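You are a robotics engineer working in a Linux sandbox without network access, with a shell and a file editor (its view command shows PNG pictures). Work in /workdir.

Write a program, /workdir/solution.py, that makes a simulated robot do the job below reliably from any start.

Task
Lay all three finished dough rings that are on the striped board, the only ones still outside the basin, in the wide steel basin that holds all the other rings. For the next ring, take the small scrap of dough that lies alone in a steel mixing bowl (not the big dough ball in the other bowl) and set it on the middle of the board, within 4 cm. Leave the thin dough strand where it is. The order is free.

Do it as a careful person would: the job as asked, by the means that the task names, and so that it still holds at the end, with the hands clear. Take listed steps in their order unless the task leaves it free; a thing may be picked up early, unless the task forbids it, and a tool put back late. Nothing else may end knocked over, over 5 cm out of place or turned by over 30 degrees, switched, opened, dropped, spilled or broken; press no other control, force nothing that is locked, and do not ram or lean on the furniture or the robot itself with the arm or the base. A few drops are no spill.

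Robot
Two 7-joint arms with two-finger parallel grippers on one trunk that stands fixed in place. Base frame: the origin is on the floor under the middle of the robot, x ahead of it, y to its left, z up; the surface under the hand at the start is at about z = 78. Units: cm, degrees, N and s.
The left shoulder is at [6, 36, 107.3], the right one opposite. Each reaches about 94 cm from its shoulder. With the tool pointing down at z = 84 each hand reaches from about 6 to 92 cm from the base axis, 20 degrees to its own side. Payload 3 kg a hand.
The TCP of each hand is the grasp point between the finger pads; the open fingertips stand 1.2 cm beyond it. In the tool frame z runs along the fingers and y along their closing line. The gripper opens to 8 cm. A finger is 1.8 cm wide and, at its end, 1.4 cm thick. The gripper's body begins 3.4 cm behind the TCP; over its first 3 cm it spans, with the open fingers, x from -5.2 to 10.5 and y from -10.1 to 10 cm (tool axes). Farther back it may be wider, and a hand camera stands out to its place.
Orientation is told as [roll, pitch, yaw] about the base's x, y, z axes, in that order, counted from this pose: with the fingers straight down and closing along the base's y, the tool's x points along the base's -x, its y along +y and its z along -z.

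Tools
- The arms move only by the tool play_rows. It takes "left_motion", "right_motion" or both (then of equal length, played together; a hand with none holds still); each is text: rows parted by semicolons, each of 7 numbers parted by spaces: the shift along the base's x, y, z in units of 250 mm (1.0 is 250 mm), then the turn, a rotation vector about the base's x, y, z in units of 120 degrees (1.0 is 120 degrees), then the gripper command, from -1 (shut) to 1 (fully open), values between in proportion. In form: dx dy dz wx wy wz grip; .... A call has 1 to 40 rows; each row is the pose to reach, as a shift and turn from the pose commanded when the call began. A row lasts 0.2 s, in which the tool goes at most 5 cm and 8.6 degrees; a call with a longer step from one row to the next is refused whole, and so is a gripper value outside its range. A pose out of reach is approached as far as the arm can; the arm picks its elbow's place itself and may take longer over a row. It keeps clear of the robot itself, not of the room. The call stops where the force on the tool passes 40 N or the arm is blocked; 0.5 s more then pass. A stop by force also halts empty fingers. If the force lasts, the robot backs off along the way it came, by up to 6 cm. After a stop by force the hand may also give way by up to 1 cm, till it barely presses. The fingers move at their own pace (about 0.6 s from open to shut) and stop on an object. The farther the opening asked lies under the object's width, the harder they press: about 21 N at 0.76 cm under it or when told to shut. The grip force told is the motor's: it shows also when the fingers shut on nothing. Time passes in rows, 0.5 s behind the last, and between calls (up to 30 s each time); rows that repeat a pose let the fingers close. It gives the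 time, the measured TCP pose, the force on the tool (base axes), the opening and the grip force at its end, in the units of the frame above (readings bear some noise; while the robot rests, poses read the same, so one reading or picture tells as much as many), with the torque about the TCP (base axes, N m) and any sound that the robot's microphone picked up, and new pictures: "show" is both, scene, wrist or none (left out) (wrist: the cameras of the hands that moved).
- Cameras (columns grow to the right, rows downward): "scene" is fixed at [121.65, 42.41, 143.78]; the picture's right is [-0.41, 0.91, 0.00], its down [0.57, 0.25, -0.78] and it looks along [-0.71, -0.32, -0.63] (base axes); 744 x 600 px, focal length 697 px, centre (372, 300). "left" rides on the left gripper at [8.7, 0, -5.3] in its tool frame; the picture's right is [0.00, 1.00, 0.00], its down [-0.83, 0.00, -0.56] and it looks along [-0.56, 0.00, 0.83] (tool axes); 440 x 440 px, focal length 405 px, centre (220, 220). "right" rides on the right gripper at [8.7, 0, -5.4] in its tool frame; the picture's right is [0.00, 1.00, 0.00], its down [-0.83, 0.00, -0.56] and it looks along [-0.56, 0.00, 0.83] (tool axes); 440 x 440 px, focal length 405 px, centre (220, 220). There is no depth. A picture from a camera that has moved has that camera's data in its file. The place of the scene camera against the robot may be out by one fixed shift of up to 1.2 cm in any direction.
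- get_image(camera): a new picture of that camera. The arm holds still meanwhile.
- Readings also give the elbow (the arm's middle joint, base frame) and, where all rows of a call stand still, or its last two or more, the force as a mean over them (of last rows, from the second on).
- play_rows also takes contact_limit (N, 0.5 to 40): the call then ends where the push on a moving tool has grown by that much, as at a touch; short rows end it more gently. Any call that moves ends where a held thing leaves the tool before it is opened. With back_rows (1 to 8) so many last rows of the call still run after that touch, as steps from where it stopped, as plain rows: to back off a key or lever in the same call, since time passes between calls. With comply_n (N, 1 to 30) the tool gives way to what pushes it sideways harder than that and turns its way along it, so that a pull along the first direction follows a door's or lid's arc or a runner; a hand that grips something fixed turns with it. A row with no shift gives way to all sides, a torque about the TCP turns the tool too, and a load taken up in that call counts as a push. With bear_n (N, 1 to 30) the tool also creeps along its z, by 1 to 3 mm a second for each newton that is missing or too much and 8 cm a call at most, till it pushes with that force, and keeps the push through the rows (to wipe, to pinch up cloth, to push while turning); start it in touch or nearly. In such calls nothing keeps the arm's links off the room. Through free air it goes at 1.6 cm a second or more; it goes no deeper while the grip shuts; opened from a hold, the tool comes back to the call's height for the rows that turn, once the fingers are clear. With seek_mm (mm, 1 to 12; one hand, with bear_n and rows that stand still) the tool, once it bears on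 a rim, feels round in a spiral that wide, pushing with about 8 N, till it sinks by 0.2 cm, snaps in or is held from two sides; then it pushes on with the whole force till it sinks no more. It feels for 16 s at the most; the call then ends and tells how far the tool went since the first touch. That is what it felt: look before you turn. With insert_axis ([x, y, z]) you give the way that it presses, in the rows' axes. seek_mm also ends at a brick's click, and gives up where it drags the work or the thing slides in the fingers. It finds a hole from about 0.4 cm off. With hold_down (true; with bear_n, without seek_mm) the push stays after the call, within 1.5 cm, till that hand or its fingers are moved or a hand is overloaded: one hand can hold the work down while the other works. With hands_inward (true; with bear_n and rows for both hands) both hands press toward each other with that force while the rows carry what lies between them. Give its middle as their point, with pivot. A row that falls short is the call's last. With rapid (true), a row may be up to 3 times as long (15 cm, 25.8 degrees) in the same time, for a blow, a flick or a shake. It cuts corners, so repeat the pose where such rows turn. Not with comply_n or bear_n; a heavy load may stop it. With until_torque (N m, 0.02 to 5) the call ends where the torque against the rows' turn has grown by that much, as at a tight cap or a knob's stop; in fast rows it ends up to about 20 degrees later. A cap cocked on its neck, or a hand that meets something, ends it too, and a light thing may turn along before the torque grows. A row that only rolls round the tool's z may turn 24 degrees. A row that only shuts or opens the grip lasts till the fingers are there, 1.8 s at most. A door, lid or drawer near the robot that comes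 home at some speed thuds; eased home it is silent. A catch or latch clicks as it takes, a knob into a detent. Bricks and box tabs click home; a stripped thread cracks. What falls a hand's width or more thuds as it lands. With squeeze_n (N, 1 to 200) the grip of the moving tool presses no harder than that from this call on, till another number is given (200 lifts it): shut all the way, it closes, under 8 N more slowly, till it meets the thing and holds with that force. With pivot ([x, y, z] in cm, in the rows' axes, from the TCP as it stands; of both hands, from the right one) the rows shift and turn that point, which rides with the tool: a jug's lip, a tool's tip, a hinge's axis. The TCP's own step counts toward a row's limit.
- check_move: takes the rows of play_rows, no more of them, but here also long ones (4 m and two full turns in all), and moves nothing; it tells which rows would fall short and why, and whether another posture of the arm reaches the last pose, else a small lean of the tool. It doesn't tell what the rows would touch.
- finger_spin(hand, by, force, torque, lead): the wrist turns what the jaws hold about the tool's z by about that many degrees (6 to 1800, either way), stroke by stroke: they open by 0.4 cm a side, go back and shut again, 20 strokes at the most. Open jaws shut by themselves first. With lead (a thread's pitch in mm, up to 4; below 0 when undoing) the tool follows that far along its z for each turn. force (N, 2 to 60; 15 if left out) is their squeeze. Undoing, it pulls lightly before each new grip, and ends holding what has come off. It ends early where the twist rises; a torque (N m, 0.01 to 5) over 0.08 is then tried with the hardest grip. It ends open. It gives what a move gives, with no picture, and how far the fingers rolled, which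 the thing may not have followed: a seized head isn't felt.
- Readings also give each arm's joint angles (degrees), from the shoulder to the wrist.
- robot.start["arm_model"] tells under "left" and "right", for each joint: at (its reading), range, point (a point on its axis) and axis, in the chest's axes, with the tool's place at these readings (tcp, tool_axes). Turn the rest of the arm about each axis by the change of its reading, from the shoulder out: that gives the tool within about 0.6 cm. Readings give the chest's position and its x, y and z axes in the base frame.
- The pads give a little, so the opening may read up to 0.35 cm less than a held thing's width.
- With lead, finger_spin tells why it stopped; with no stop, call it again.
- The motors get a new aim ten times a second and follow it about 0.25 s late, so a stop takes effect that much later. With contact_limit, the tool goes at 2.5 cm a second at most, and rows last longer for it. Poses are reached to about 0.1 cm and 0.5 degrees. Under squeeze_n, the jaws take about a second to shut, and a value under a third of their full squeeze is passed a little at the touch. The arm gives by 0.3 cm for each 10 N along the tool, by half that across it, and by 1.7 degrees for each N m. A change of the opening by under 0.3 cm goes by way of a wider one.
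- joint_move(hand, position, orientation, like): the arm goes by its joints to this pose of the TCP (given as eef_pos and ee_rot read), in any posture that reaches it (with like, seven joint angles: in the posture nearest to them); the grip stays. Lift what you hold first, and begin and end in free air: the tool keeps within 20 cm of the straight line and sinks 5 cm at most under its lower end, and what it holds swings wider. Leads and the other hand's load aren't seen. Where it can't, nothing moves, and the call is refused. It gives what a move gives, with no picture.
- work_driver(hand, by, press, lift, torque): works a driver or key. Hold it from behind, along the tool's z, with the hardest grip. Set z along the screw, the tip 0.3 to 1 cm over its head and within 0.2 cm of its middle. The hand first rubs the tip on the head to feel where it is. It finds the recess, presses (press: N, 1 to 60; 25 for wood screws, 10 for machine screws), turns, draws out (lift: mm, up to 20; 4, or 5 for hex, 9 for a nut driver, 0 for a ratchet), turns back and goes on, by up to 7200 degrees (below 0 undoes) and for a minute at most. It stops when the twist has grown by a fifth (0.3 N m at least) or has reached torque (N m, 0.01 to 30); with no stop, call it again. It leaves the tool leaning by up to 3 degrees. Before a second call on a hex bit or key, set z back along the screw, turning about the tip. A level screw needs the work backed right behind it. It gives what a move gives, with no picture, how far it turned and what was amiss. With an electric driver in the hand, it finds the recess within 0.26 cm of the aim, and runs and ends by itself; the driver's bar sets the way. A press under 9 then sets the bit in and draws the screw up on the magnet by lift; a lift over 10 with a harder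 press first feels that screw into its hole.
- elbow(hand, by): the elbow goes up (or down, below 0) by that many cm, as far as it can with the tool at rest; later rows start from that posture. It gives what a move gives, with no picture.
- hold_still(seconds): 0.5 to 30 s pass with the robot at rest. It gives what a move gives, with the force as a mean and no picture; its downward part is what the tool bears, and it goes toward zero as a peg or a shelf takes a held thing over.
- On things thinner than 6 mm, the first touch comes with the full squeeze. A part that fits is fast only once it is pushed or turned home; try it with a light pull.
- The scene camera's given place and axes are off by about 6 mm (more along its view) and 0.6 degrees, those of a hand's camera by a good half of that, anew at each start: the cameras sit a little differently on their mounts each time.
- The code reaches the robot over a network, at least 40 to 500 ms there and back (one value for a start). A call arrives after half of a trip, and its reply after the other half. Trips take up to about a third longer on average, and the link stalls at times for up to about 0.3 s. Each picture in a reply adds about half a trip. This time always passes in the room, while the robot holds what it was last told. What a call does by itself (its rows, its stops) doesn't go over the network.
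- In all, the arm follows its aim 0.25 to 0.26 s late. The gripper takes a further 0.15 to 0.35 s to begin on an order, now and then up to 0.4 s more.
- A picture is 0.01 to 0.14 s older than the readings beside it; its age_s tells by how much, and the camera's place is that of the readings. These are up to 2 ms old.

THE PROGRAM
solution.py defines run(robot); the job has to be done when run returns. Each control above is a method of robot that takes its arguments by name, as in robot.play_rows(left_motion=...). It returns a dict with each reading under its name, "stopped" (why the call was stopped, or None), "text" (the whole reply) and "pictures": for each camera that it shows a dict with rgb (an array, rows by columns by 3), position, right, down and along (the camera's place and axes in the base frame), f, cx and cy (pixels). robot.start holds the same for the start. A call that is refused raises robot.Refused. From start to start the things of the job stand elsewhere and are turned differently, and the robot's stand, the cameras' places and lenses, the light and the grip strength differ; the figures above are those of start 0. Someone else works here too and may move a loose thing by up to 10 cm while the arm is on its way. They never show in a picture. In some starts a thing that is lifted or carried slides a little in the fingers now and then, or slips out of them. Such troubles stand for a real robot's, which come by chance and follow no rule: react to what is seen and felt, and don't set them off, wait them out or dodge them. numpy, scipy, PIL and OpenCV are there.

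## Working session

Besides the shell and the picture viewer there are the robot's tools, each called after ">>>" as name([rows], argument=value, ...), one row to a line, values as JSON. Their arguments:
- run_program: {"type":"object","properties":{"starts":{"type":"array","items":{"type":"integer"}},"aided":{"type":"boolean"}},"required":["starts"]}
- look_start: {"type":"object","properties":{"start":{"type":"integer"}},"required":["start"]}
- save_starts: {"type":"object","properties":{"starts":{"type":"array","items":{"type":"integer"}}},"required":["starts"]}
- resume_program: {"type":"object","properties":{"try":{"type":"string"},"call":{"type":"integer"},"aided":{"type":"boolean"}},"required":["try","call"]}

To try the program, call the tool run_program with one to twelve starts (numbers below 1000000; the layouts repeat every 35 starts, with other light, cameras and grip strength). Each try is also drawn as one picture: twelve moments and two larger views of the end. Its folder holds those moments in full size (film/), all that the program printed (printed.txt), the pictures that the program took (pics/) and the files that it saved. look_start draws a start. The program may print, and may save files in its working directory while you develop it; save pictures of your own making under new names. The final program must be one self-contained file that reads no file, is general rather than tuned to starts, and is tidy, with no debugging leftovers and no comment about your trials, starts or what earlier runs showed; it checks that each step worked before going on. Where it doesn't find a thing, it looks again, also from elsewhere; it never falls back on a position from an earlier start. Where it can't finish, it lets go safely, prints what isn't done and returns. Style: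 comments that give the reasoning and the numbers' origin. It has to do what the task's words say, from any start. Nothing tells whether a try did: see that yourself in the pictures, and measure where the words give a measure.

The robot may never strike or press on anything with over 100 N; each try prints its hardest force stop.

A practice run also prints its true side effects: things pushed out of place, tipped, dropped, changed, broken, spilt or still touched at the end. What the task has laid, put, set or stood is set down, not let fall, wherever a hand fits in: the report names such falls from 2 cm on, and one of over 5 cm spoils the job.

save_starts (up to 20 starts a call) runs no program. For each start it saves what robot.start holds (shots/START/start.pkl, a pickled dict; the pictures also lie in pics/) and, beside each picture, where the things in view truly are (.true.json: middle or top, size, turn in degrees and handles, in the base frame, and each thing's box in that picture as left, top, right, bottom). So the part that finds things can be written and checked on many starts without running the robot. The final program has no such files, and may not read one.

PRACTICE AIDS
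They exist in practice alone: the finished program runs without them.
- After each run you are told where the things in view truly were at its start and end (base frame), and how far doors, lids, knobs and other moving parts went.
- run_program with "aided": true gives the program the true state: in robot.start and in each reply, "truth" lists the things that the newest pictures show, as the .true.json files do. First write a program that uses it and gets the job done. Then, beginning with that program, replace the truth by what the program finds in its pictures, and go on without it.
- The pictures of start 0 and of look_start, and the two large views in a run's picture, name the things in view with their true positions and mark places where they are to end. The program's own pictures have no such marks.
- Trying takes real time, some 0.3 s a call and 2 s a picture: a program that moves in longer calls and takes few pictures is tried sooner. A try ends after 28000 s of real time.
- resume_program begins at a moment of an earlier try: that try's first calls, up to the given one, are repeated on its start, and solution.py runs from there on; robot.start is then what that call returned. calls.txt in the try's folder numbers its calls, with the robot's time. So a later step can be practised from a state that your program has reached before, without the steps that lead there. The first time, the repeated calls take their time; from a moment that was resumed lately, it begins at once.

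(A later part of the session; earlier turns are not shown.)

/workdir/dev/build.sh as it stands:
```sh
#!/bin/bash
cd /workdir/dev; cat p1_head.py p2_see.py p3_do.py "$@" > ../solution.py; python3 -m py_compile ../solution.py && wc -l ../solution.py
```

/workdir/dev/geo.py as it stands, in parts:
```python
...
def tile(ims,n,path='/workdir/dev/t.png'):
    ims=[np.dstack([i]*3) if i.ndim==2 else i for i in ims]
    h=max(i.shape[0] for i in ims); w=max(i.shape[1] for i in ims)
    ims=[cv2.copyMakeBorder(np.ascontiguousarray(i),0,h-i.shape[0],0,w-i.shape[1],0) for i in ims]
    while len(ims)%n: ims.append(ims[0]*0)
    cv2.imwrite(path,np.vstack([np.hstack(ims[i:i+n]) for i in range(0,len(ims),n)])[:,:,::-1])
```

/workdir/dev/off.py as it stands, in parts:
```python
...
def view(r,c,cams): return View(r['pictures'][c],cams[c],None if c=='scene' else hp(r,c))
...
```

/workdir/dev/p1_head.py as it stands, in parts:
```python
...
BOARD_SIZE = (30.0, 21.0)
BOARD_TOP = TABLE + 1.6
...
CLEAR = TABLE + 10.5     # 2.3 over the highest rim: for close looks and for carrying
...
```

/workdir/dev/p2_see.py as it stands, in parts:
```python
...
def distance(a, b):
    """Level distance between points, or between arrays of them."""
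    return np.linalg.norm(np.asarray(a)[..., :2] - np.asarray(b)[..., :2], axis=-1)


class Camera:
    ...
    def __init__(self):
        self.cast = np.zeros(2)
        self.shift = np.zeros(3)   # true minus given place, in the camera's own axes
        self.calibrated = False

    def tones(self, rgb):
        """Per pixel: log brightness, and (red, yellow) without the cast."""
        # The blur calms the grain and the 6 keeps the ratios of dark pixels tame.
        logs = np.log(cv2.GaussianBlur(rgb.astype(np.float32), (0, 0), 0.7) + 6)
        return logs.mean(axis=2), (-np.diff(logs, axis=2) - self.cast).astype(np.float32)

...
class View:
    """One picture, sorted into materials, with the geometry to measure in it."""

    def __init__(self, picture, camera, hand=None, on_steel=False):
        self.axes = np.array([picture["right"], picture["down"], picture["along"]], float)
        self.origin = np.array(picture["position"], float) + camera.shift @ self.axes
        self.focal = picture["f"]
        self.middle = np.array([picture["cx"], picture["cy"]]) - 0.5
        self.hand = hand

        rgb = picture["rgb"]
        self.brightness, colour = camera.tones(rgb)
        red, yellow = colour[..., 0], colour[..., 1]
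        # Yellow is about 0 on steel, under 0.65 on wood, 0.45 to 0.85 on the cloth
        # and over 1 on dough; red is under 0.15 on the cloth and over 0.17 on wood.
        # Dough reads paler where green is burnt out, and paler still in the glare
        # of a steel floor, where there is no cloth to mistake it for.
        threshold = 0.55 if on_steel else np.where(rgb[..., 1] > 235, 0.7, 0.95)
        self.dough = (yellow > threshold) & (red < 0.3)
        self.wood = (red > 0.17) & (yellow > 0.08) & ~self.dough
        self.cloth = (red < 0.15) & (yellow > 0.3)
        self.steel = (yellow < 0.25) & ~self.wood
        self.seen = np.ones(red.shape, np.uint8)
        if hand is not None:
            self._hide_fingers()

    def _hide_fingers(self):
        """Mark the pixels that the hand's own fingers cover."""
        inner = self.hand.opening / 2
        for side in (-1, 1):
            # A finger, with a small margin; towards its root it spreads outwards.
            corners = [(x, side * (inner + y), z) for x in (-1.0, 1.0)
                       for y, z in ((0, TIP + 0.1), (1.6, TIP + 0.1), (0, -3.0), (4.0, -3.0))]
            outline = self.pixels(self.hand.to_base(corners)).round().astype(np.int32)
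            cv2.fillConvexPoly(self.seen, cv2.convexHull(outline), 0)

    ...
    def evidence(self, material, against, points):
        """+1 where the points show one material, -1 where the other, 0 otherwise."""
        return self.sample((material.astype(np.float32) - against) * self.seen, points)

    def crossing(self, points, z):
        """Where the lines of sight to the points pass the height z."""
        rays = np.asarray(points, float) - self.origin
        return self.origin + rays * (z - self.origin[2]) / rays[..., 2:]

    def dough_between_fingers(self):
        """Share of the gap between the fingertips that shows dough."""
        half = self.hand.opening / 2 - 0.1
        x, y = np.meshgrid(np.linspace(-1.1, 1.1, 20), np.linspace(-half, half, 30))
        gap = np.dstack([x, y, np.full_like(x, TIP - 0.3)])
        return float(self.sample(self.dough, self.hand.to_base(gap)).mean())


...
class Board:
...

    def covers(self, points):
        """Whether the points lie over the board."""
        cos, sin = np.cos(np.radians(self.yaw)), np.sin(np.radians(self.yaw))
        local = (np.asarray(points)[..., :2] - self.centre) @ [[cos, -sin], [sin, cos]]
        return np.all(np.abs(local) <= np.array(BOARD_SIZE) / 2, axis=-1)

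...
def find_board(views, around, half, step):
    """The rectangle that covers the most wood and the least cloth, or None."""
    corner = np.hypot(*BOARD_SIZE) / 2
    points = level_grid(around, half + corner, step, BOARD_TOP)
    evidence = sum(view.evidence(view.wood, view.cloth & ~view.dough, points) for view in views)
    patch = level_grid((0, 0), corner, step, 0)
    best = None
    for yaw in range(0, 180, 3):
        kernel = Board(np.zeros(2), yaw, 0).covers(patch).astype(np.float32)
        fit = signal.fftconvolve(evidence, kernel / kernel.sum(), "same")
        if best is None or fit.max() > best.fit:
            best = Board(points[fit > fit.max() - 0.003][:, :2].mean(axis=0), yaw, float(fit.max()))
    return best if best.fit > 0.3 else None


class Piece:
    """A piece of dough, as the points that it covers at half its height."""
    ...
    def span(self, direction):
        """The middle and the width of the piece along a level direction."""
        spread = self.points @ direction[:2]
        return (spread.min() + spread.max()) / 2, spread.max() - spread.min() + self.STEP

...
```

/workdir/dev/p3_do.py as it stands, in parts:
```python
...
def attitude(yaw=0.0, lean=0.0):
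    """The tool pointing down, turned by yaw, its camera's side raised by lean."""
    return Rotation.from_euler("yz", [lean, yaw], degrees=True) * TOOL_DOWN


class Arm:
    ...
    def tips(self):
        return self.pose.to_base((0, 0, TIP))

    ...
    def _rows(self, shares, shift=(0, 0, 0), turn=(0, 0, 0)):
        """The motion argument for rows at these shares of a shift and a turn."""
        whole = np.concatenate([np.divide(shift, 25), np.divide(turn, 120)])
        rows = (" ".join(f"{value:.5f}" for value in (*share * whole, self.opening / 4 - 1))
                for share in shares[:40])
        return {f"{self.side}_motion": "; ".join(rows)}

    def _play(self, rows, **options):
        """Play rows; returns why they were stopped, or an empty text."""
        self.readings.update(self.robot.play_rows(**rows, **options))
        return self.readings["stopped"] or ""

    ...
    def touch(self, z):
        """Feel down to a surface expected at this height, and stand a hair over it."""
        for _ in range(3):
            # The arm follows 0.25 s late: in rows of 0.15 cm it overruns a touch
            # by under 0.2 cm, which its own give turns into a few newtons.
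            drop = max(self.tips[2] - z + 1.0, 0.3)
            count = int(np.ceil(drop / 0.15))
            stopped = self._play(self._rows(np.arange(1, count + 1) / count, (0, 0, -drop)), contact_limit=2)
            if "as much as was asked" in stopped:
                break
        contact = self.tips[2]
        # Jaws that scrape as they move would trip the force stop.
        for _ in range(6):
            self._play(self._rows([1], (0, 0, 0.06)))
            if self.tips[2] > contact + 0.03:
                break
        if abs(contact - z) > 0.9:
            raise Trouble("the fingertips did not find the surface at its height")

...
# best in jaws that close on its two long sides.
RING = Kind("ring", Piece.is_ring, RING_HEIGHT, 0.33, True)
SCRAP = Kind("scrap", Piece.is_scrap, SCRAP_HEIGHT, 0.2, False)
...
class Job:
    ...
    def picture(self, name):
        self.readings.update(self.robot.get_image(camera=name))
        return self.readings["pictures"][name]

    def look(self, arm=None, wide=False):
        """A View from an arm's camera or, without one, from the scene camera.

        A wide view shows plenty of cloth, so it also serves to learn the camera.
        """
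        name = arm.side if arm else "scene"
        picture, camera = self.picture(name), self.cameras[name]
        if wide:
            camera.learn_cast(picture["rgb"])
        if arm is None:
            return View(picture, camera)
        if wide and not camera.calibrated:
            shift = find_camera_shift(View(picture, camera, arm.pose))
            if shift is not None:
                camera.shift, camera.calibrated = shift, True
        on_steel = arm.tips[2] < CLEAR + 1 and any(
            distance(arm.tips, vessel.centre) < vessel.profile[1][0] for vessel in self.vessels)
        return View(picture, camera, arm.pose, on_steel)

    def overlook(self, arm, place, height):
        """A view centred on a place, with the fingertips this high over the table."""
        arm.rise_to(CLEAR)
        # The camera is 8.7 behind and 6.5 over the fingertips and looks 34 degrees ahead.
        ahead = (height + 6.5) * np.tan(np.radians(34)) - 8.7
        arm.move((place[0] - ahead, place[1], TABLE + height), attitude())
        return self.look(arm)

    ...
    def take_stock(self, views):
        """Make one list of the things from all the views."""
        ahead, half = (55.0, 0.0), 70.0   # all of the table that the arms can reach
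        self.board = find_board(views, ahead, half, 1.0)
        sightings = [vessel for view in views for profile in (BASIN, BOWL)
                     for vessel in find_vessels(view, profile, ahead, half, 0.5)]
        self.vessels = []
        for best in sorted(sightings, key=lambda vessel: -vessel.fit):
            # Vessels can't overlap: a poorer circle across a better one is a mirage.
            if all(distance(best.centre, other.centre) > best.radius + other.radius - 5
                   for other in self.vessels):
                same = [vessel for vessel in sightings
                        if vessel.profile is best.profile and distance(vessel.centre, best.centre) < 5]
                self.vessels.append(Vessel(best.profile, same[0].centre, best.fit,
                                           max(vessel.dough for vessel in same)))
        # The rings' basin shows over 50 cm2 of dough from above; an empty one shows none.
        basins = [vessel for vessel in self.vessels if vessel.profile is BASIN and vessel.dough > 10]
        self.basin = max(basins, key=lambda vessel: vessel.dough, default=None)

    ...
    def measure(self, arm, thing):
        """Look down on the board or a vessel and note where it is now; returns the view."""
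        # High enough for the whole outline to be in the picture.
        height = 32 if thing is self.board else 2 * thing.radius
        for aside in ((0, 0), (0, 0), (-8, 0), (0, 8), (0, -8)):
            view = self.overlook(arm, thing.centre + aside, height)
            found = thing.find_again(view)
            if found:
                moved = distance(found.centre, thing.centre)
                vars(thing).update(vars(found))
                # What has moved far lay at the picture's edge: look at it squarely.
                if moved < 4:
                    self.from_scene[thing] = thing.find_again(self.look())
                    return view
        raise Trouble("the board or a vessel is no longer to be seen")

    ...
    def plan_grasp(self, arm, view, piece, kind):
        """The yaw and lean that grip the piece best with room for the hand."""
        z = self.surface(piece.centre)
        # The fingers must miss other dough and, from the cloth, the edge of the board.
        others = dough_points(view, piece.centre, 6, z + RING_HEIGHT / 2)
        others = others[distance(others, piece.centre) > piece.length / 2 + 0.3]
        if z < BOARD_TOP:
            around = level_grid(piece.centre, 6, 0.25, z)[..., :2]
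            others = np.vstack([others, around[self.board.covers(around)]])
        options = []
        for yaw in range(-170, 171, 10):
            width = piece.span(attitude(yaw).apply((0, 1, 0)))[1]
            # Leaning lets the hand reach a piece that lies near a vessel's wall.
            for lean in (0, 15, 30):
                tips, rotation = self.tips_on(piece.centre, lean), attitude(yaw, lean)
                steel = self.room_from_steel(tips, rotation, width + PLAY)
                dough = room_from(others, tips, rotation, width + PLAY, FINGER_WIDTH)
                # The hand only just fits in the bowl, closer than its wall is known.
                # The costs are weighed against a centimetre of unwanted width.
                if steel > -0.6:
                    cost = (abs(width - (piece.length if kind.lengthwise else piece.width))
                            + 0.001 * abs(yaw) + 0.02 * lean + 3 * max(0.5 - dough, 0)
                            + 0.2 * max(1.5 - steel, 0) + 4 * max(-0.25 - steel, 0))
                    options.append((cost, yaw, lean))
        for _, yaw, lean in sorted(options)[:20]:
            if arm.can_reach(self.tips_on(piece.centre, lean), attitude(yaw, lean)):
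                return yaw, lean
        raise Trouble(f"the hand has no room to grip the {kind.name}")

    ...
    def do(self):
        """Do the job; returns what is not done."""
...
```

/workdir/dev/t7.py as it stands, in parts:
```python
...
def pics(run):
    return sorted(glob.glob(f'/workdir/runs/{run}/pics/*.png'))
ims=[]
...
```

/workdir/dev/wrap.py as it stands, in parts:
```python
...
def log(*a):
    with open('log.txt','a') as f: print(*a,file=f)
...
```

```bash
cd /workdir/dev; python3 - <<'EOF'
s=open('p2_see.py').read()
a=s.index("    def __init__(self, picture, camera, hand=None, on_steel=False):"); b=s.index("    def _hide_fingers")
s=s[:a]+'''    def __init__(self, picture, camera, hand=None):
        self.axes = np.array([picture["right"], picture["down"], picture["along"]], float)
        self.origin = np.array(picture["position"], float) + camera.shift @ self.axes
        self.focal = picture["f"]
        self.middle = np.array([picture["cx"], picture["cy"]]) - 0.5
        self.hand = hand

        rgb = picture["rgb"]
        self.brightness, colour = camera.tones(rgb)
        self.red, self.yellow = red, yellow = colour[..., 0], colour[..., 1]
        # Yellow is about 0 on steel, under 0.6 on wood, 0.45 to 0.85 on the cloth
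        # and over 1 on dough; red is under 0.15 on the cloth and over 0.17 on wood.
        # Where green is burnt out, dough reads paler than it is.
        self.dough = (yellow > np.where(rgb[..., 1] > 235, 0.7, 0.95)) & (red < 0.3)
        self.wood = (red > 0.17) & (yellow > 0.08) & ~self.dough
        self.cloth = (red < 0.15) & (yellow > 0.3) & ~self.dough
        self.steel = (yellow < 0.25) & ~self.wood
        self.seen = np.ones(red.shape, np.uint8)
        if hand is not None:
            self._hide_fingers()

    def admit_paler_dough(self, region, threshold):
        """Blur and glare make dough paler; where no cloth is behind it, less yellow will do."""
        self.dough |= region & (self.yellow > threshold) & (self.red < 0.3)

'''+s[b:]
s=s.replace('''    def dough_between_fingers(self):''','''    def ground(self, z):
        """Per pixel, the point at the height z that it looks at."""
        rows, columns = np.indices(self.seen.shape)
        rays = np.dstack([columns - self.middle[0], rows - self.middle[1], np.full(rows.shape, self.focal)])
        return self.crossing(self.origin + rays @ self.axes, z)

    def dough_between_fingers(self):''')
s=s.replace("view.evidence(view.wood, view.cloth & ~view.dough, points)","view.evidence(view.wood, view.cloth, points)")
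s=s.replace('''    def covers(self, points):
        """Whether the points lie over the board."""''','''    def covers(self, points, inset=0.0):
        """Whether the points lie over the board, at least so far from its edge."""''')
s=s.replace("<= np.array(BOARD_SIZE) / 2, axis=-1)","<= np.array(BOARD_SIZE) / 2 - inset, axis=-1)")
open('p2_see.py','w').write(s)

s=open('p3_do.py').read()
a=s.index("        on_steel = arm.tips[2] < CLEAR + 1"); b=s.index("    def overlook(")
s=s[:a]+'''        view = View(picture, camera, arm.pose)
        if self.board:
            view.admit_paler_dough(self.board.covers(view.ground(BOARD_TOP), inset=1.0), 0.72)
        for vessel in self.vessels:
            view.admit_paler_dough(distance(view.ground(vessel.rim), vessel.centre) < vessel.radius - 2, 0.55)
        return view

'''+s[b:]
s=s.replace('''                # What has moved far lay at the picture's edge: look at it squarely.
                if moved < 4:''','''                # What was not where expected is looked at once more, squarely.
                if moved < 1.5:''')
s=s.replace("self.board = find_board(views, ahead, half, 1.0)","self.board = find_board(views, ahead, half, 0.5)")
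s=s.replace('''            width = piece.span(attitude(yaw).apply((0, 1, 0)))[1]
''','''            across, width = (piece.span(axis)[1] for axis in attitude(yaw).apply(np.eye(3)[:2]))
            askew = piece.length - (width if kind.lengthwise else across)
''')
s=s.replace('''                    cost = (abs(width - (piece.length if kind.lengthwise else piece.width))
                            + 0.001 * abs(yaw) + 0.02 * lean + 3 * max(0.5 - dough, 0)
''','''                    cost = (askew + 0.001 * abs(yaw) + 0.02 * lean + 3 * max(0.5 - dough, 0)
''')
s=s.replace("self._play(self._rows([1], (0, 0, 0.06)))","self._play(self._rows([1], (0, 0, 0.04)))").replace("for _ in range(6):\n            self._play","for _ in range(8):\n            self._play")
s=s.replace("RING_HEIGHT, 0.33, True","RING_HEIGHT, 0.35, True")
open('p3_do.py','w').write(s)
EOF
./build.sh wrap.py
cat > summ.py <<'EOF'
import sys,glob,re
for d in sorted(glob.glob(f'/workdir/runs/{sys.argv[1]}_start*'),key=lambda d:int(d.split('start')[1])):
    out=[]
    for l in open(d+'/log.txt'):
        l=l.strip()
        if 'RAISED' in l: out.append('\n   !!'+l[:20]+'..'+l[l.index('RAISED'):]+'\n')
        elif l.startswith('plan_grasp'): out.append('| y'+l.split('->')[1].strip())
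        elif re.match(r'grip \[[12]',l): out.append('g'+l[6:10])
        elif l.startswith('dough_between'): out.append('b'+l.split('->')[1].strip())
        elif l.startswith('has_moved') and 'True' in l: out.append('MOVED')
        elif l.startswith('search'): out.append('SEARCH')
        elif l.startswith('pieces [ ring') and ' 24]' in l: out.append('n%d'%l.count('Piece('))
        elif 'STOP' in l and 'the force on the tool changed' not in l: out.append('\n   '+l+'\n')
        elif l.startswith('Traceback'): out.append('CRASH')
    print(d.split('/')[-1],*out)
EOF
```

```text
937 ../solution.py
```

>>> run_program(starts=[13,14,15,16,17,18,19,20,21,22,23,24])

```text
start 13: the program ran to its end; ended at 269 s after 162 calls; force stops 0; side effects: none; picture: runs/010_start13/film.png
truly, at the start (base frame, cm): dough scrap middle [71.2, 18.1, 79.2]; striped board top [44.0, 13.0, 79.6], turned 90.0 degrees; dough ring middle [42.0, 4.0, 79.8]; basin top [68.7, -22.5, 78.4], turned 90.0 degrees; dough ring middle [49.0, 7.0, 79.8]; dough ring middle [38.0, 9.0, 79.8]; steel mixing bowl middle [56.0, 42.5, 82.1], turned 90.0 degrees; dough ball middle [56.5, 42.0, 80.5]; steel mixing bowl middle [71.0, 18.0, 82.1], turned 90.0 degrees; wide steel basin middle [68.7, -22.5, 82.0], turned 90.0 degrees; dough strand middle [38.9, 22.0, 79.8]; dough ring middle [68.8, -10.9, 78.6]; striped board middle [44.0, 12.7, 78.8], turned 90.0 degrees; dough ring middle [67.7, -8.5, 78.6]; dough ring middle [71.7, -11.0, 78.6]; dough ring middle [70.1, -9.0, 78.6]
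truly, at the end (base frame, cm): dough scrap middle [43.4, 12.4, 80.4]; striped board top [44.0, 13.0, 79.6], turned 90.0 degrees; dough ring middle [64.5, -22.8, 78.6]; basin top [68.7, -22.5, 78.4], turned 90.0 degrees; dough ring middle [68.5, -22.7, 78.6]; dough ring middle [72.4, -22.7, 78.6]; wide steel basin middle [52.5, -59.8, 82.0], turned 90.0 degrees
truly, parts that move: hanging ring turns from -1 (shut) to 100 (open) degrees: -0.4 at the start, -0.4 to -0.2 on the way, -0.4 at the end
Done: three rings laid in the basin, and the scrap set on the middle of the board.

start 14: the program ran to its end; ended at 271 s after 149 calls; force stops 0; side effects: none; picture: runs/010_start14/film.png
truly, at the start (base frame, cm): dough scrap middle [71.2, 23.1, 79.2]; striped board top [44.0, 18.0, 79.6], turned 90.0 degrees; dough ring middle [42.0, 9.0, 79.8]; basin top [68.7, -17.5, 78.4], turned 90.0 degrees; dough ring middle [49.0, 12.0, 79.8]; dough ring middle [38.0, 14.0, 79.8]; steel mixing bowl middle [71.0, 23.0, 82.1], turned 90.0 degrees; wide steel basin middle [68.7, -17.5, 82.0], turned 90.0 degrees; dough ring middle [66.7, -26.4, 78.6]; hanging ring middle [44.3, 1.5, 78.5], turned to -0.4 degrees (shut -1.0, open 100.0); dough ring middle [66.1, -28.8, 78.6]; dough ring middle [66.6, -31.3, 78.6]; dough ring middle [69.4, -26.8, 78.6]; dough ring middle [68.6, -29.2, 78.6]; dough ring middle [68.8, -5.9, 78.6]; dough ring middle [67.7, -3.5, 78.6]
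truly, at the end (base frame, cm): dough scrap middle [43.3, 18.1, 80.5]; striped board top [44.0, 18.0, 79.6], turned 90.0 degrees; dough ring middle [65.0, -17.2, 78.6]; basin top [68.7, -17.5, 78.4], turned 90.0 degrees; dough ring middle [68.8, -17.3, 78.6]; dough ring middle [72.7, -17.2, 78.6]
truly, parts that move: hanging ring turns from -1 (shut) to 100 (open) degrees: -0.4 at the start, -0.4 to -0.2 on the way, -0.4 at the end
Done: three rings laid in the basin, and the scrap set on the middle of the board.

start 15: the program ran to its end; ended at 273 s after 173 calls; force stops 1, the hardest at 40 N; side effects: none; picture: runs/010_start15/film.png
truly, at the start (base frame, cm): dough scrap middle [71.2, 18.1, 79.2]; striped board top [44.0, 13.0, 79.6], turned 90.0 degrees; dough ring middle [42.0, 4.0, 79.8]; basin top [68.7, -22.5, 78.4], turned 90.0 degrees; dough ring middle [49.0, 7.0, 79.8]; dough ring middle [38.0, 9.0, 79.8]; wide steel basin middle [68.7, -22.5, 82.0], turned 90.0 degrees; dough ring middle [66.7, -31.4, 78.6]; dough ring middle [66.1, -33.8, 78.6]; dough ring middle [69.4, -31.8, 78.6]; dough ring middle [68.6, -34.2, 78.6]; dough ring middle [66.6, -36.3, 78.6]; dough ring middle [71.8, -30.7, 78.6]; dough ring middle [71.0, -33.8, 78.6]; dough ring middle [69.5, -36.4, 78.6]; dough ring middle [73.9, -29.6, 78.6]
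truly, at the end (base frame, cm): dough scrap middle [43.4, 12.9, 80.4]; striped board top [44.0, 13.0, 79.6], turned 90.0 degrees; dough ring middle [65.1, -22.4, 78.6]; basin top [68.7, -22.5, 78.4], turned 90.0 degrees; dough ring middle [68.9, -22.2, 78.6]; dough ring middle [72.7, -22.3, 78.6]; wide steel basin middle [52.5, -59.8, 82.0], turned 90.0 degrees
truly, parts that move: hanging ring turns from -1 (shut) to 100 (open) degrees: -0.4 at the start, -0.4 to -0.2 on the way, -0.4 at the end
Done: three rings laid in the basin, and the scrap set on the middle of the board.

start 16: the program ran to its end; ended at 280 s after 163 calls; force stops 0; side effects: none; picture: runs/010_start16/film.png
truly, at the start (base frame, cm): dough scrap middle [71.2, 23.1, 79.2]; striped board top [44.0, 18.0, 79.6], turned 90.0 degrees; dough ring middle [42.0, 9.0, 79.8]; basin top [68.7, -17.5, 78.4], turned 90.0 degrees; dough ring middle [49.0, 12.0, 79.8]; dough ring middle [38.0, 14.0, 79.8]; dough strand middle [38.9, 27.0, 79.8]; striped board middle [44.0, 17.7, 78.8], turned 90.0 degrees; steel mixing bowl middle [71.0, 23.0, 82.1], turned 90.0 degrees; steel mixing bowl middle [56.0, 47.5, 82.1], turned 90.0 degrees; dough ball middle [56.5, 47.0, 80.5]; wide steel basin middle [68.7, -17.5, 82.0], turned 90.0 degrees; dough ring middle [66.7, -26.4, 78.6]; dough ring middle [66.1, -28.8, 78.6]; dough ring middle [69.4, -26.9, 78.6]; dough ring middle [68.8, -5.9, 78.6]
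truly, at the end (base frame, cm): dough scrap middle [43.4, 17.9, 80.4]; striped board top [44.0, 18.0, 79.6], turned 90.0 degrees; dough ring middle [65.0, -17.2, 78.6]; basin top [68.7, -17.5, 78.4], turned 90.0 degrees; dough ring middle [68.7, -17.4, 78.6]; dough ring middle [72.6, -17.2, 78.6]
truly, parts that move: hanging ring turns from -1 (shut) to 100 (open) degrees: -0.4 at the start, -0.4 to -0.2 on the way, -0.4 at the end
Done: three rings laid in the basin, and the scrap set on the middle of the board.

start 17: the program ran to its end; ended at 255 s after 148 calls; force stops 0; side effects: none; picture: runs/010_start17/film.png
truly, at the start (base frame, cm): dough scrap middle [71.2, 18.1, 79.2]; striped board top [44.0, 13.0, 79.6], turned 90.0 degrees; dough ring middle [42.0, 4.0, 79.8]; basin top [68.7, -22.5, 78.4], turned 90.0 degrees; dough ring middle [49.0, 7.0, 79.8]; dough ring middle [38.0, 9.0, 79.8]; steel mixing bowl middle [71.0, 18.0, 82.1], turned 90.0 degrees; steel mixing bowl middle [56.0, 42.5, 82.1], turned 90.0 degrees; dough ball middle [56.5, 42.0, 80.5]; striped board middle [44.0, 12.7, 78.8], turned 90.0 degrees; dough strand middle [38.9, 22.0, 79.8]; wide steel basin middle [68.7, -22.5, 82.0], turned 90.0 degrees; hanging ring middle [44.3, -3.5, 78.5], turned to -0.4 degrees (shut -1.0, open 100.0); dough ring middle [66.7, -31.4, 78.6]; dough ring middle [66.1, -33.8, 78.6]; dough ring middle [66.6, -36.3, 78.6]
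truly, at the end (base frame, cm): dough scrap middle [43.2, 12.6, 80.4]; striped board top [44.0, 13.0, 79.6], turned 90.0 degrees; dough ring middle [65.0, -22.7, 78.6]; basin top [68.7, -22.5, 78.4], turned 90.0 degrees; dough ring middle [68.5, -22.6, 78.6]; dough ring middle [72.0, -22.8, 78.6]; wide steel basin middle [52.5, -59.8, 82.0], turned 90.0 degrees
truly, parts that move: hanging ring turns from -1 (shut) to 100 (open) degrees: -0.4 at the start, -0.4 to -0.2 on the way, -0.4 at the end
Done: three rings laid in the basin, and the scrap set on the middle of the board.

start 18: the program ran to its end; ended at 315 s after 148 calls; force stops 0; side effects: none; picture: runs/010_start18/film.png
truly, at the start (base frame, cm): dough scrap middle [71.2, 23.1, 79.2]; striped board top [44.0, 18.0, 79.6], turned 90.0 degrees; dough ring middle [42.0, 9.0, 79.8]; basin top [68.7, -17.5, 78.4], turned 90.0 degrees; dough ring middle [49.0, 12.0, 79.8]; dough ring middle [38.0, 14.0, 79.8]; steel mixing bowl middle [56.0, 47.5, 82.1], turned 90.0 degrees; wide steel basin middle [68.7, -17.5, 82.0], turned 90.0 degrees; dough ball middle [56.5, 47.0, 80.5]; steel mixing bowl middle [71.0, 23.0, 82.1], turned 90.0 degrees; dough ring middle [68.8, -5.9, 78.6]; dough ring middle [67.7, -3.5, 78.6]; dough ring middle [70.1, -4.0, 78.6]; dough ring middle [71.7, -6.0, 78.6]; dough ring middle [73.9, -7.4, 78.6]; dough ring middle [72.6, -3.9, 78.6]
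truly, at the end (base frame, cm): dough scrap middle [43.2, 18.0, 80.4]; striped board top [44.0, 18.0, 79.6], turned 90.0 degrees; dough ring middle [64.7, -17.7, 78.6]; basin top [68.7, -17.5, 78.4], turned 90.0 degrees; dough ring middle [68.7, -17.7, 78.6]; dough ring middle [72.5, -17.7, 78.6]
truly, parts that move: hanging ring turns from -1 (shut) to 100 (open) degrees: -0.4 at the start, -0.4 to -0.2 on the way, -0.4 at the end
Done: three rings laid in the basin, and the scrap set on the middle of the board.

start 19: the program ran to its end; ended at 317 s after 190 calls; force stops 0; side effects: none; picture: runs/010_start19/film.png
truly, at the start (base frame, cm): dough scrap middle [71.2, 18.1, 79.2]; striped board top [44.0, 13.0, 79.6], turned 90.0 degrees; dough ring middle [42.0, 4.0, 79.8]; basin top [68.7, -22.5, 78.4], turned 90.0 degrees; dough ring middle [49.0, 7.0, 79.8]; dough ring middle [38.0, 9.0, 79.8]; wide steel basin middle [68.7, -22.5, 82.0], turned 90.0 degrees; dough ring middle [66.7, -31.4, 78.6]; steel mixing bowl middle [71.0, 18.0, 82.1], turned 90.0 degrees; steel mixing bowl middle [56.0, 42.5, 82.1], turned 90.0 degrees; dough ring middle [66.1, -33.8, 78.6]; dough ring middle [69.4, -31.8, 78.6]; dough ring middle [68.6, -34.2, 78.6]; dough ring middle [66.6, -36.3, 78.6]; dough ring middle [71.8, -30.7, 78.6]; dough ring middle [71.0, -33.8, 78.6]
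truly, at the end (base frame, cm): dough scrap middle [43.3, 13.1, 80.4]; striped board top [44.0, 13.0, 79.6], turned 90.0 degrees; dough ring middle [65.0, -22.6, 78.6]; basin top [68.7, -22.5, 78.4], turned 90.0 degrees; dough ring middle [68.6, -22.6, 78.6]; dough ring middle [72.6, -22.6, 78.6]; wide steel basin middle [52.5, -59.8, 82.0], turned 90.0 degrees
truly, parts that move: hanging ring turns from -1 (shut) to 100 (open) degrees: -0.4 at the start, -0.4 to -0.2 on the way, -0.4 at the end
Done: three rings laid in the basin, and the scrap set on the middle of the board.

start 20: the program ran to its end; ended at 266 s after 149 calls; force stops 0; side effects: none; picture: runs/010_start20/film.png
truly, at the start (base frame, cm): dough scrap middle [71.2, 23.1, 79.2]; striped board top [44.0, 18.0, 79.6], turned 90.0 degrees; dough ring middle [42.0, 9.0, 79.8]; basin top [68.7, -17.5, 78.4], turned 90.0 degrees; dough ring middle [49.0, 12.0, 79.8]; dough ring middle [38.0, 14.0, 79.8]; steel mixing bowl middle [71.0, 23.0, 82.1], turned 90.0 degrees; steel mixing bowl middle [56.0, 47.5, 82.1], turned 90.0 degrees; striped board middle [44.0, 17.7, 78.8], turned 90.0 degrees; dough ball middle [56.5, 47.0, 80.5]; dough strand middle [38.9, 27.0, 79.8]; wide steel basin middle [68.7, -17.5, 82.0], turned 90.0 degrees; hanging ring middle [44.3, 1.5, 78.5], turned to -0.4 degrees (shut -1.0, open 100.0); dough ring middle [66.7, -26.4, 78.6]; dough ring middle [68.8, -5.9, 78.6]; dough ring middle [67.7, -3.6, 78.6]
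truly, at the end (base frame, cm): dough scrap middle [43.0, 17.7, 80.4]; striped board top [44.0, 18.0, 79.6], turned 90.0 degrees; dough ring middle [64.3, -17.5, 78.6]; basin top [68.7, -17.5, 78.4], turned 90.0 degrees; dough ring middle [68.2, -17.4, 78.6]; dough ring middle [72.3, -17.5, 78.6]
truly, parts that move: hanging ring turns from -1 (shut) to 100 (open) degrees: -0.4 at the start, -0.4 to -0.2 on the way, -0.4 at the end
Done: three rings laid in the basin, and the scrap set on the middle of the board.

start 21: the program ran to its end; ended at 265 s after 164 calls; force stops 0; side effects: none; picture: runs/010_start21/film.png
truly, at the start (base frame, cm): dough scrap middle [71.2, 18.1, 79.2]; striped board top [44.0, 13.0, 79.6], turned 90.0 degrees; dough ring middle [42.0, 4.0, 79.8]; basin top [68.7, -22.5, 78.4], turned 90.0 degrees; dough ring middle [49.0, 7.0, 79.8]; dough ring middle [38.0, 9.0, 79.8]; steel mixing bowl middle [71.0, 18.0, 82.1], turned 90.0 degrees; steel mixing bowl middle [56.0, 42.5, 82.1], turned 90.0 degrees; wide steel basin middle [68.7, -22.5, 82.0], turned 90.0 degrees; dough ball middle [56.5, 42.0, 80.5]; dough strand middle [38.9, 22.0, 79.8]; dough ring middle [66.7, -31.4, 78.6]; striped board middle [44.0, 12.7, 78.8], turned 90.0 degrees; dough ring middle [66.1, -33.8, 78.6]; hanging ring middle [44.3, -3.5, 78.5], turned to -0.4 degrees (shut -1.0, open 100.0); dough ring middle [66.6, -36.3, 78.6]
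truly, at the end (base frame, cm): dough scrap middle [43.1, 12.9, 80.4]; striped board top [44.0, 13.0, 79.6], turned 90.0 degrees; dough ring middle [64.8, -22.5, 78.6]; basin top [68.7, -22.5, 78.4], turned 90.0 degrees; dough ring middle [68.8, -22.6, 78.6]; dough ring middle [72.8, -22.6, 78.6]; wide steel basin middle [52.5, -59.8, 82.0], turned 90.0 degrees
truly, parts that move: hanging ring turns from -1 (shut) to 100 (open) degrees: -0.4 at the start, -0.4 to -0.2 on the way, -0.4 at the end
Done: three rings laid in the basin, and the scrap set on the middle of the board.

start 22: the program ran to its end; ended at 286 s after 168 calls; force stops 0; side effects: none; picture: runs/010_start22/film.png
truly, at the start (base frame, cm): dough scrap middle [71.2, 23.1, 79.2]; striped board top [44.0, 18.0, 79.6], turned 90.0 degrees; dough ring middle [42.0, 9.0, 79.8]; basin top [68.7, -17.5, 78.4], turned 90.0 degrees; dough ring middle [49.0, 12.0, 79.8]; dough ring middle [38.0, 14.0, 79.8]; wide steel basin middle [68.7, -17.5, 82.0], turned 90.0 degrees; dough ring middle [66.7, -26.4, 78.6]; dough ring middle [66.1, -28.8, 78.6]; hanging ring middle [44.3, 1.5, 78.5], turned to -0.4 degrees (shut -1.0, open 100.0); dough ring middle [69.4, -26.9, 78.6]; dough ring middle [66.6, -31.3, 78.6]; dough ring middle [68.8, -5.9, 78.6]; dough ring middle [68.6, -29.2, 78.6]; dough ring middle [67.7, -3.6, 78.6]; striped board middle [44.0, 17.7, 78.8], turned 90.0 degrees
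truly, at the end (base frame, cm): dough scrap middle [43.7, 17.9, 80.4]; striped board top [44.0, 18.0, 79.6], turned 90.0 degrees; dough ring middle [64.2, -17.6, 78.6]; basin top [68.7, -17.5, 78.4], turned 90.0 degrees; dough ring middle [68.3, -17.5, 78.6]; dough ring middle [72.2, -17.6, 78.7]
truly, parts that move: hanging ring turns from -1 (shut) to 100 (open) degrees: -0.4 at the start, -0.4 to -0.2 on the way, -0.4 at the end
Done: three rings laid in the basin, and the scrap set on the middle of the board.

start 23: the program ran to its end; ended at 289 s after 159 calls; force stops 0; side effects: none; picture: runs/010_start23/film.png
truly, at the start (base frame, cm): dough scrap middle [71.2, 18.1, 79.2]; striped board top [44.0, 13.0, 79.6], turned 90.0 degrees; dough ring middle [42.0, 4.0, 79.8]; basin top [68.7, -22.5, 78.4], turned 90.0 degrees; dough ring middle [49.0, 7.0, 79.8]; dough ring middle [38.0, 9.0, 79.8]; steel mixing bowl middle [71.0, 18.0, 82.1], turned 90.0 degrees; dough strand middle [38.9, 22.0, 79.8]; striped board middle [44.0, 12.7, 78.8], turned 90.0 degrees; steel mixing bowl middle [56.0, 42.5, 82.1], turned 90.0 degrees; dough ball middle [56.5, 42.0, 80.5]; wide steel basin middle [68.7, -22.5, 82.0], turned 90.0 degrees; dough ring middle [68.8, -10.9, 78.6]; dough ring middle [66.7, -31.4, 78.6]; dough ring middle [67.7, -8.6, 78.6]; dough ring middle [66.1, -33.8, 78.6]
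truly, at the end (base frame, cm): dough scrap middle [42.9, 12.9, 80.4]; striped board top [44.0, 13.0, 79.6], turned 90.0 degrees; dough ring middle [71.9, -22.6, 78.6]; basin top [68.7, -22.5, 78.4], turned 90.0 degrees; dough ring middle [68.4, -22.6, 78.6]; dough ring middle [64.4, -22.5, 78.6]; wide steel basin middle [52.5, -59.8, 82.0], turned 90.0 degrees
truly, parts that move: hanging ring turns from -1 (shut) to 100 (open) degrees: -0.4 at the start, -0.4 to -0.2 on the way, -0.4 at the end
Done: three rings laid in the basin, and the scrap set on the middle of the board.

start 24: the program ran to its end; ended at 330 s after 182 calls; force stops 0; side effects: none; picture: runs/010_start24/film.png
truly, at the start (base frame, cm): dough scrap middle [71.2, 23.1, 79.2]; striped board top [44.0, 18.0, 79.6], turned 90.0 degrees; dough ring middle [42.0, 9.0, 79.8]; basin top [68.7, -17.5, 78.4], turned 90.0 degrees; dough ring middle [49.0, 12.0, 79.8]; dough ring middle [38.0, 14.0, 79.8]; steel mixing bowl middle [71.0, 23.0, 82.1], turned 90.0 degrees; wide steel basin middle [68.7, -17.5, 82.0], turned 90.0 degrees; steel mixing bowl middle [56.0, 47.5, 82.1], turned 90.0 degrees; dough ball middle [56.5, 47.0, 80.5]; dough ring middle [66.7, -26.4, 78.6]; dough ring middle [66.1, -28.8, 78.6]; dough strand middle [38.9, 27.0, 79.8]; striped board middle [44.0, 17.7, 78.8], turned 90.0 degrees; dough ring middle [69.4, -26.9, 78.6]; dough ring middle [68.8, -5.9, 78.6]
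truly, at the end (base frame, cm): dough scrap middle [42.7, 17.7, 80.5]; striped board top [44.0, 18.0, 79.6], turned 90.0 degrees; dough ring middle [71.8, -17.7, 78.6]; basin top [68.7, -17.5, 78.4], turned 90.0 degrees; dough ring middle [68.3, -17.6, 78.6]; dough ring middle [64.5, -17.5, 78.6]
truly, parts that move: hanging ring turns from -1 (shut) to 100 (open) degrees: -0.4 at the start, -0.4 to -0.2 on the way, -0.4 at the end
Done: three rings laid in the basin, and the scrap set on the middle of the board.
```

```bash
cd /workdir/dev; python3 summ.py 010
```

```text
010_start13 n3 | y[-30 0] g2.23 b0.44 MOVED b0.54 n2 | y[40 0] g2.18 b0.59 MOVED b0.54 n1 | y[40 0] g2.17 b0.59 MOVED b0.51 n0 | y[-70 0] g2.37 b0.97 b0.94
010_start14 n3 | y[-40 0] g2.19 b0.50 b0.53 n2 | y[40 0] g2.15 b0.57 b0.50 n1 | y[50 0] g2.16 b0.54 b0.49 n0 | y[-70 0] g2.36 b0.97 b0.87
010_start15 n3 | y[-30 0] g2.19 b0.50 b0.59 n2 | y[40 0] g2.16 b0.00 
   !!pick [right Piece([4..RAISED Trouble('the ring did not come up with the hand')
 n2 | y[-50 0] g2.63 b0.54 b0.64 n1 | y[50 0] g2.18 b0.62 b0.60 n0 | y[-70 0] g2.36 b0.92 
   164 l t 257.7 rows 1 at [43.63, 13.07, 80.84] [0.0, 0.1, 0.3] F [0.5, 0.0, 0.3] op 2.63 0.0 STOP stopped in row 1 (left hand): the force on the tool passed its limit at 40 N (the readings
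 b0.78
010_start16 n3 | y[-40 0] g2.21 b0.48 MOVED b0.56 n2 | y[40 0] g2.13 b0.63 MOVED b0.53 n1 | y[50 0] g2.13 b0.61 MOVED b0.58 n0 | y[-70 0] g2.37 b0.96 b0.94
010_start17 n3 | y[-30 0] g2.18 b0.56 b0.53 n2 | y[40 0] g2.16 b0.62 b0.53 n1 | y[50 0] g2.16 b0.55 b0.55 n0 | y[-70 0] g2.40 b0.97 b0.97
010_start18 n3 | y[-30 0] g2.17 b0.50 b0.51 n2 | y[40 0] g2.11 b0.57 b0.50 n1 | y[50 0] g2.14 b0.57 b0.50 n0 | y[-70 0] g2.39 b0.96 b0.94
010_start19 n3 | y[-30 0] g2.16 b0.49 b0.50 n2 | y[30 0] g2.12 b0.00 
   !!pick [right Piece([4..RAISED Trouble('the ring did not come up with the hand')
 n2 | y[-60 0] g2.71 b0.52 b0.57 n1 | y[40 0] g2.16 b0.00 
   !!pick [right Piece([3..RAISED Trouble('the ring did not come up with the hand')
 n1 | y[-50 0] g2.59 b0.49 b0.53 n0 | y[-50 0] g2.53 b0.93 b0.95
010_start20 n3 | y[-30 0] g2.18 b0.50 b0.54 n2 | y[40 0] g2.12 b0.60 b0.58 n1 | y[50 0] g2.13 b0.58 b0.57 n0 | y[-70 0] g2.37 b0.96 b0.97
010_start21 n3 | y[-20 0] g2.08 b0.52 MOVED b0.50 n2 | y[50 0] g2.11 b0.55 MOVED b0.51 n1 | y[40 0] g2.14 b0.63 MOVED b0.48 n0 | y[-70 0] g2.37 b0.93 b0.95
010_start22 n3 | y[-40 0] g2.19 b0.46 MOVED b0.55 n2 | y[30 0] g2.12 b0.55 MOVED b0.49 n1 | y[30 0] g2.09 b0.64 MOVED b0.56 n0 | y[-70 0] g2.36 b0.94 b0.89
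010_start23 n3 | y[-30 0] g2.21 b0.48 b0.50 n2 | y[30 0] g2.14 b0.58 b0.54 n1 | y[50 0] g2.17 b0.53 MOVED b0.45 n0 | y[-70 0] g2.34 b0.96 b0.98
010_start24 n3 | y[-30 0] g2.18 b0.52 b0.53 n2 | y[40 0] g2.11 b0.58 b0.49 n1 | y[40 0] g2.12 b0.60 b0.50 n0 | y[-70 0] g2.36 b0.00 
   !!pick [left Piece([71..RAISED Trouble('the scrap did not come up with the hand')
 | y[-70 0] g1.73 b1.00 b1.00
```

```bash
cd /workdir/dev; for s in 15 19 24; do echo == $s; grep -B12 "RAISED" ../runs/010_start$s/log.txt | grep -v "pieces\|can_reach\|touch\|grip \[" | cut -c1-150; done; cat > around.py <<'EOF'
import sys,glob,re,cv2,numpy as np
sys.path.insert(0,'/workdir/dev'); from geo import tile
# pictures round each RAISED line: around.py RUN start,start before after
ims=[]; b,a=int(sys.argv[3]),int(sys.argv[4])
for s in sys.argv[2].split(','):
    d=f'/workdir/runs/{sys.argv[1]}_start{s}'
    fs=sorted(f for f in glob.glob(d+'/pics/*.png') if 'scene' not in f and '/000_' not in f)
    k=-1; last=None
    for l in open(d+'/log.txt'):
        if re.match(r'\d+ image (left|right)',l): k+=1
        if 'RAISED' in l and last!=k:
            last=k
            for j in range(k-b,k+a+1):
                im=cv2.imread(fs[j])[:,:,::-1] if 0<=j<len(fs) else np.zeros((440,440,3),'u1')
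                im=cv2.resize(im,(300,300),interpolation=cv2.INTER_AREA); cv2.putText(im,s+' '+(fs[j].split('/')[-1] if j<len(fs) else ''),(3,14),0,.5,(255,0,0),1); ims.append(im)
tile(ims,a+b+1)
EOF
python3 around.py 010 15,19,24 1 4
```

```text
== 15
54 r t 82.7 rows 14 at [42.03, 4.01, 80.83] [0.1, -0.1, 40.2] F [-1.0, 0.1, 0.5] op 4.23 0.1 STOP stopped in row 8 (right hand): the force on the tool
55 r t 83.5 rows 1 at [42.04, 4.01, 80.83] [0.1, -0.1, 40.2] F [-1.0, 0.5, 0.5] op 4.23 0.0 
56 r t 84.3 rows 1 at [42.06, 4.0, 80.97] [0.1, -0.1, 40.2] F [0.1, -0.4, 0.2] op 4.23 0.0 
57 image right
58 r t 85.4 rows 1 at [42.06, 4.0, 80.97] [0.1, -0.1, 40.2] F [0.1, 0.1, -1.1] op 4.23 0.0 
59 r t 86.2 rows 1 at [41.95, 4.13, 80.98] [0.1, -0.1, 40.2] F [-0.4, -0.9, -0.4] op 4.23 0.1 
60 r t 88.0 rows 3 at [41.96, 4.13, 81.04] [0.1, -0.1, 40.2] F [0.0, 0.4, 0.1] op 2.12 0.0 
61 r t 90.6 rows 10 at [41.88, 4.21, 84.17] [0.1, -0.1, 40.2] F [-0.1, 0.0, -0.9] op 2.12 0.1 
62 image right
  dough_between_fingers [] -> 0.00
  pick [right Piece([42.07  4.16] w2.26 l2.49 a2.7 h1 c0) ring] RAISED Trouble('the ring did not come up with the hand')
== 19
53 r t 87.2 rows 2 at [41.88, 4.02, 81.69] [-0.2, 0.0, 29.9] F [0.0, 0.3, -0.3] op 4.14 0.1 
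54 r t 89.5 rows 13 at [41.88, 4.03, 80.83] [-0.2, 0.0, 29.9] F [-1.0, -0.1, -0.3] op 4.14 0.1 STOP stopped in row 8 (right hand): the force on the to
55 r t 90.3 rows 1 at [41.88, 4.03, 80.84] [-0.2, 0.0, 29.9] F [0.1, 0.3, 0.1] op 4.14 0.0 
56 r t 91.2 rows 1 at [41.88, 4.03, 80.94] [-0.2, 0.0, 29.9] F [0.1, 1.2, -0.1] op 4.14 0.1 
57 image right
58 r t 93.8 rows 3 at [41.9, 4.06, 80.91] [-0.2, -0.1, 29.9] F [0.2, 0.1, -0.3] op 2.09 0.0 
59 r t 96.7 rows 11 at [41.84, 4.0, 84.27] [-0.2, -0.1, 29.9] F [0.0, -0.6, 0.9] op 2.09 0.1 
60 image right
  dough_between_fingers [] -> 0.00
  pick [right Piece([41.7   4.05] w2.28 l2.49 a2.7 h1 c0) ring] RAISED Trouble('the ring did not come up with the hand')
--
106 r t 173.4 rows 2 at [38.01, 9.06, 81.73] [-0.4, 0.2, 39.7] F [0.6, 0.6, -0.8] op 4.19 0.1 
107 r t 175.7 rows 13 at [37.99, 9.03, 80.85] [-0.4, 0.2, 39.7] F [-0.3, 0.4, -0.7] op 4.18 0.1 STOP stopped in row 8 (right hand): the force on the t
108 r t 176.6 rows 1 at [37.99, 9.04, 80.85] [-0.4, 0.2, 39.7] F [0.3, -0.7, -0.6] op 4.18 0.2 
109 r t 177.4 rows 1 at [37.96, 9.01, 80.97] [-0.4, 0.2, 39.7] F [-0.2, -0.6, 0.0] op 4.18 0.0 
110 image right
111 r t 180.1 rows 3 at [37.99, 9.02, 80.96] [0.0, 0.5, 39.7] F [-0.1, 0.4, 0.2] op 2.14 0.1 
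112 r t 183.0 rows 11 at [38.02, 9.02, 84.25] [0.0, 0.4, 39.7] F [0.5, -0.1, -0.1] op 2.14 0.1 
113 image right
  dough_between_fingers [] -> 0.00
  pick [right Piece([37.73  9.  ] w2.26 l2.60 a3.1 h1 c0) ring] RAISED Trouble('the ring did not come up with the hand')
== 24
132 l t 241.2 rows 23 at [71.23, 22.93, 79.64] [0.2, 0.1, -70.1] F [0.4, 0.1, 0.7] op 4.3 0.1 STOP stopped in row 18 (left hand): the force on the too
133 l t 242.3 rows 1 at [71.35, 22.92, 79.75] [0.2, 0.1, -70.1] F [-0.3, -0.3, -0.9] op 4.29 0.2 
134 image left
135 l t 244.0 rows 1 at [71.47, 22.84, 79.74] [0.2, 0.1, -70.1] F [0.6, 0.2, -1.5] op 4.29 0.0 
136 l t 245.0 rows 1 at [71.42, 23.06, 79.65] [0.2, 0.1, -70.1] F [0.7, -0.2, 0.4] op 4.29 0.1 
137 l t 246.2 rows 2 at [71.46, 22.96, 79.73] [0.2, 0.1, -70.2] F [-0.1, 0.2, 0.6] op 4.29 0.1 
138 l t 248.7 rows 3 at [71.46, 22.97, 79.73] [0.2, 0.1, -70.1] F [0.0, 0.2, -0.8] op 2.39 0.1 
139 l t 251.6 rows 11 at [71.42, 23.06, 83.09] [0.3, 0.1, -70.2] F [-0.1, 0.2, 1.0] op 2.39 0.0 
140 image left
  dough_between_fingers [] -> 0.00
  pick [left Piece([71.2  22.98] w2.65 l3.66 a6.8 h0 c0) scrap] RAISED Trouble('the scrap did not come up with the hand')
```

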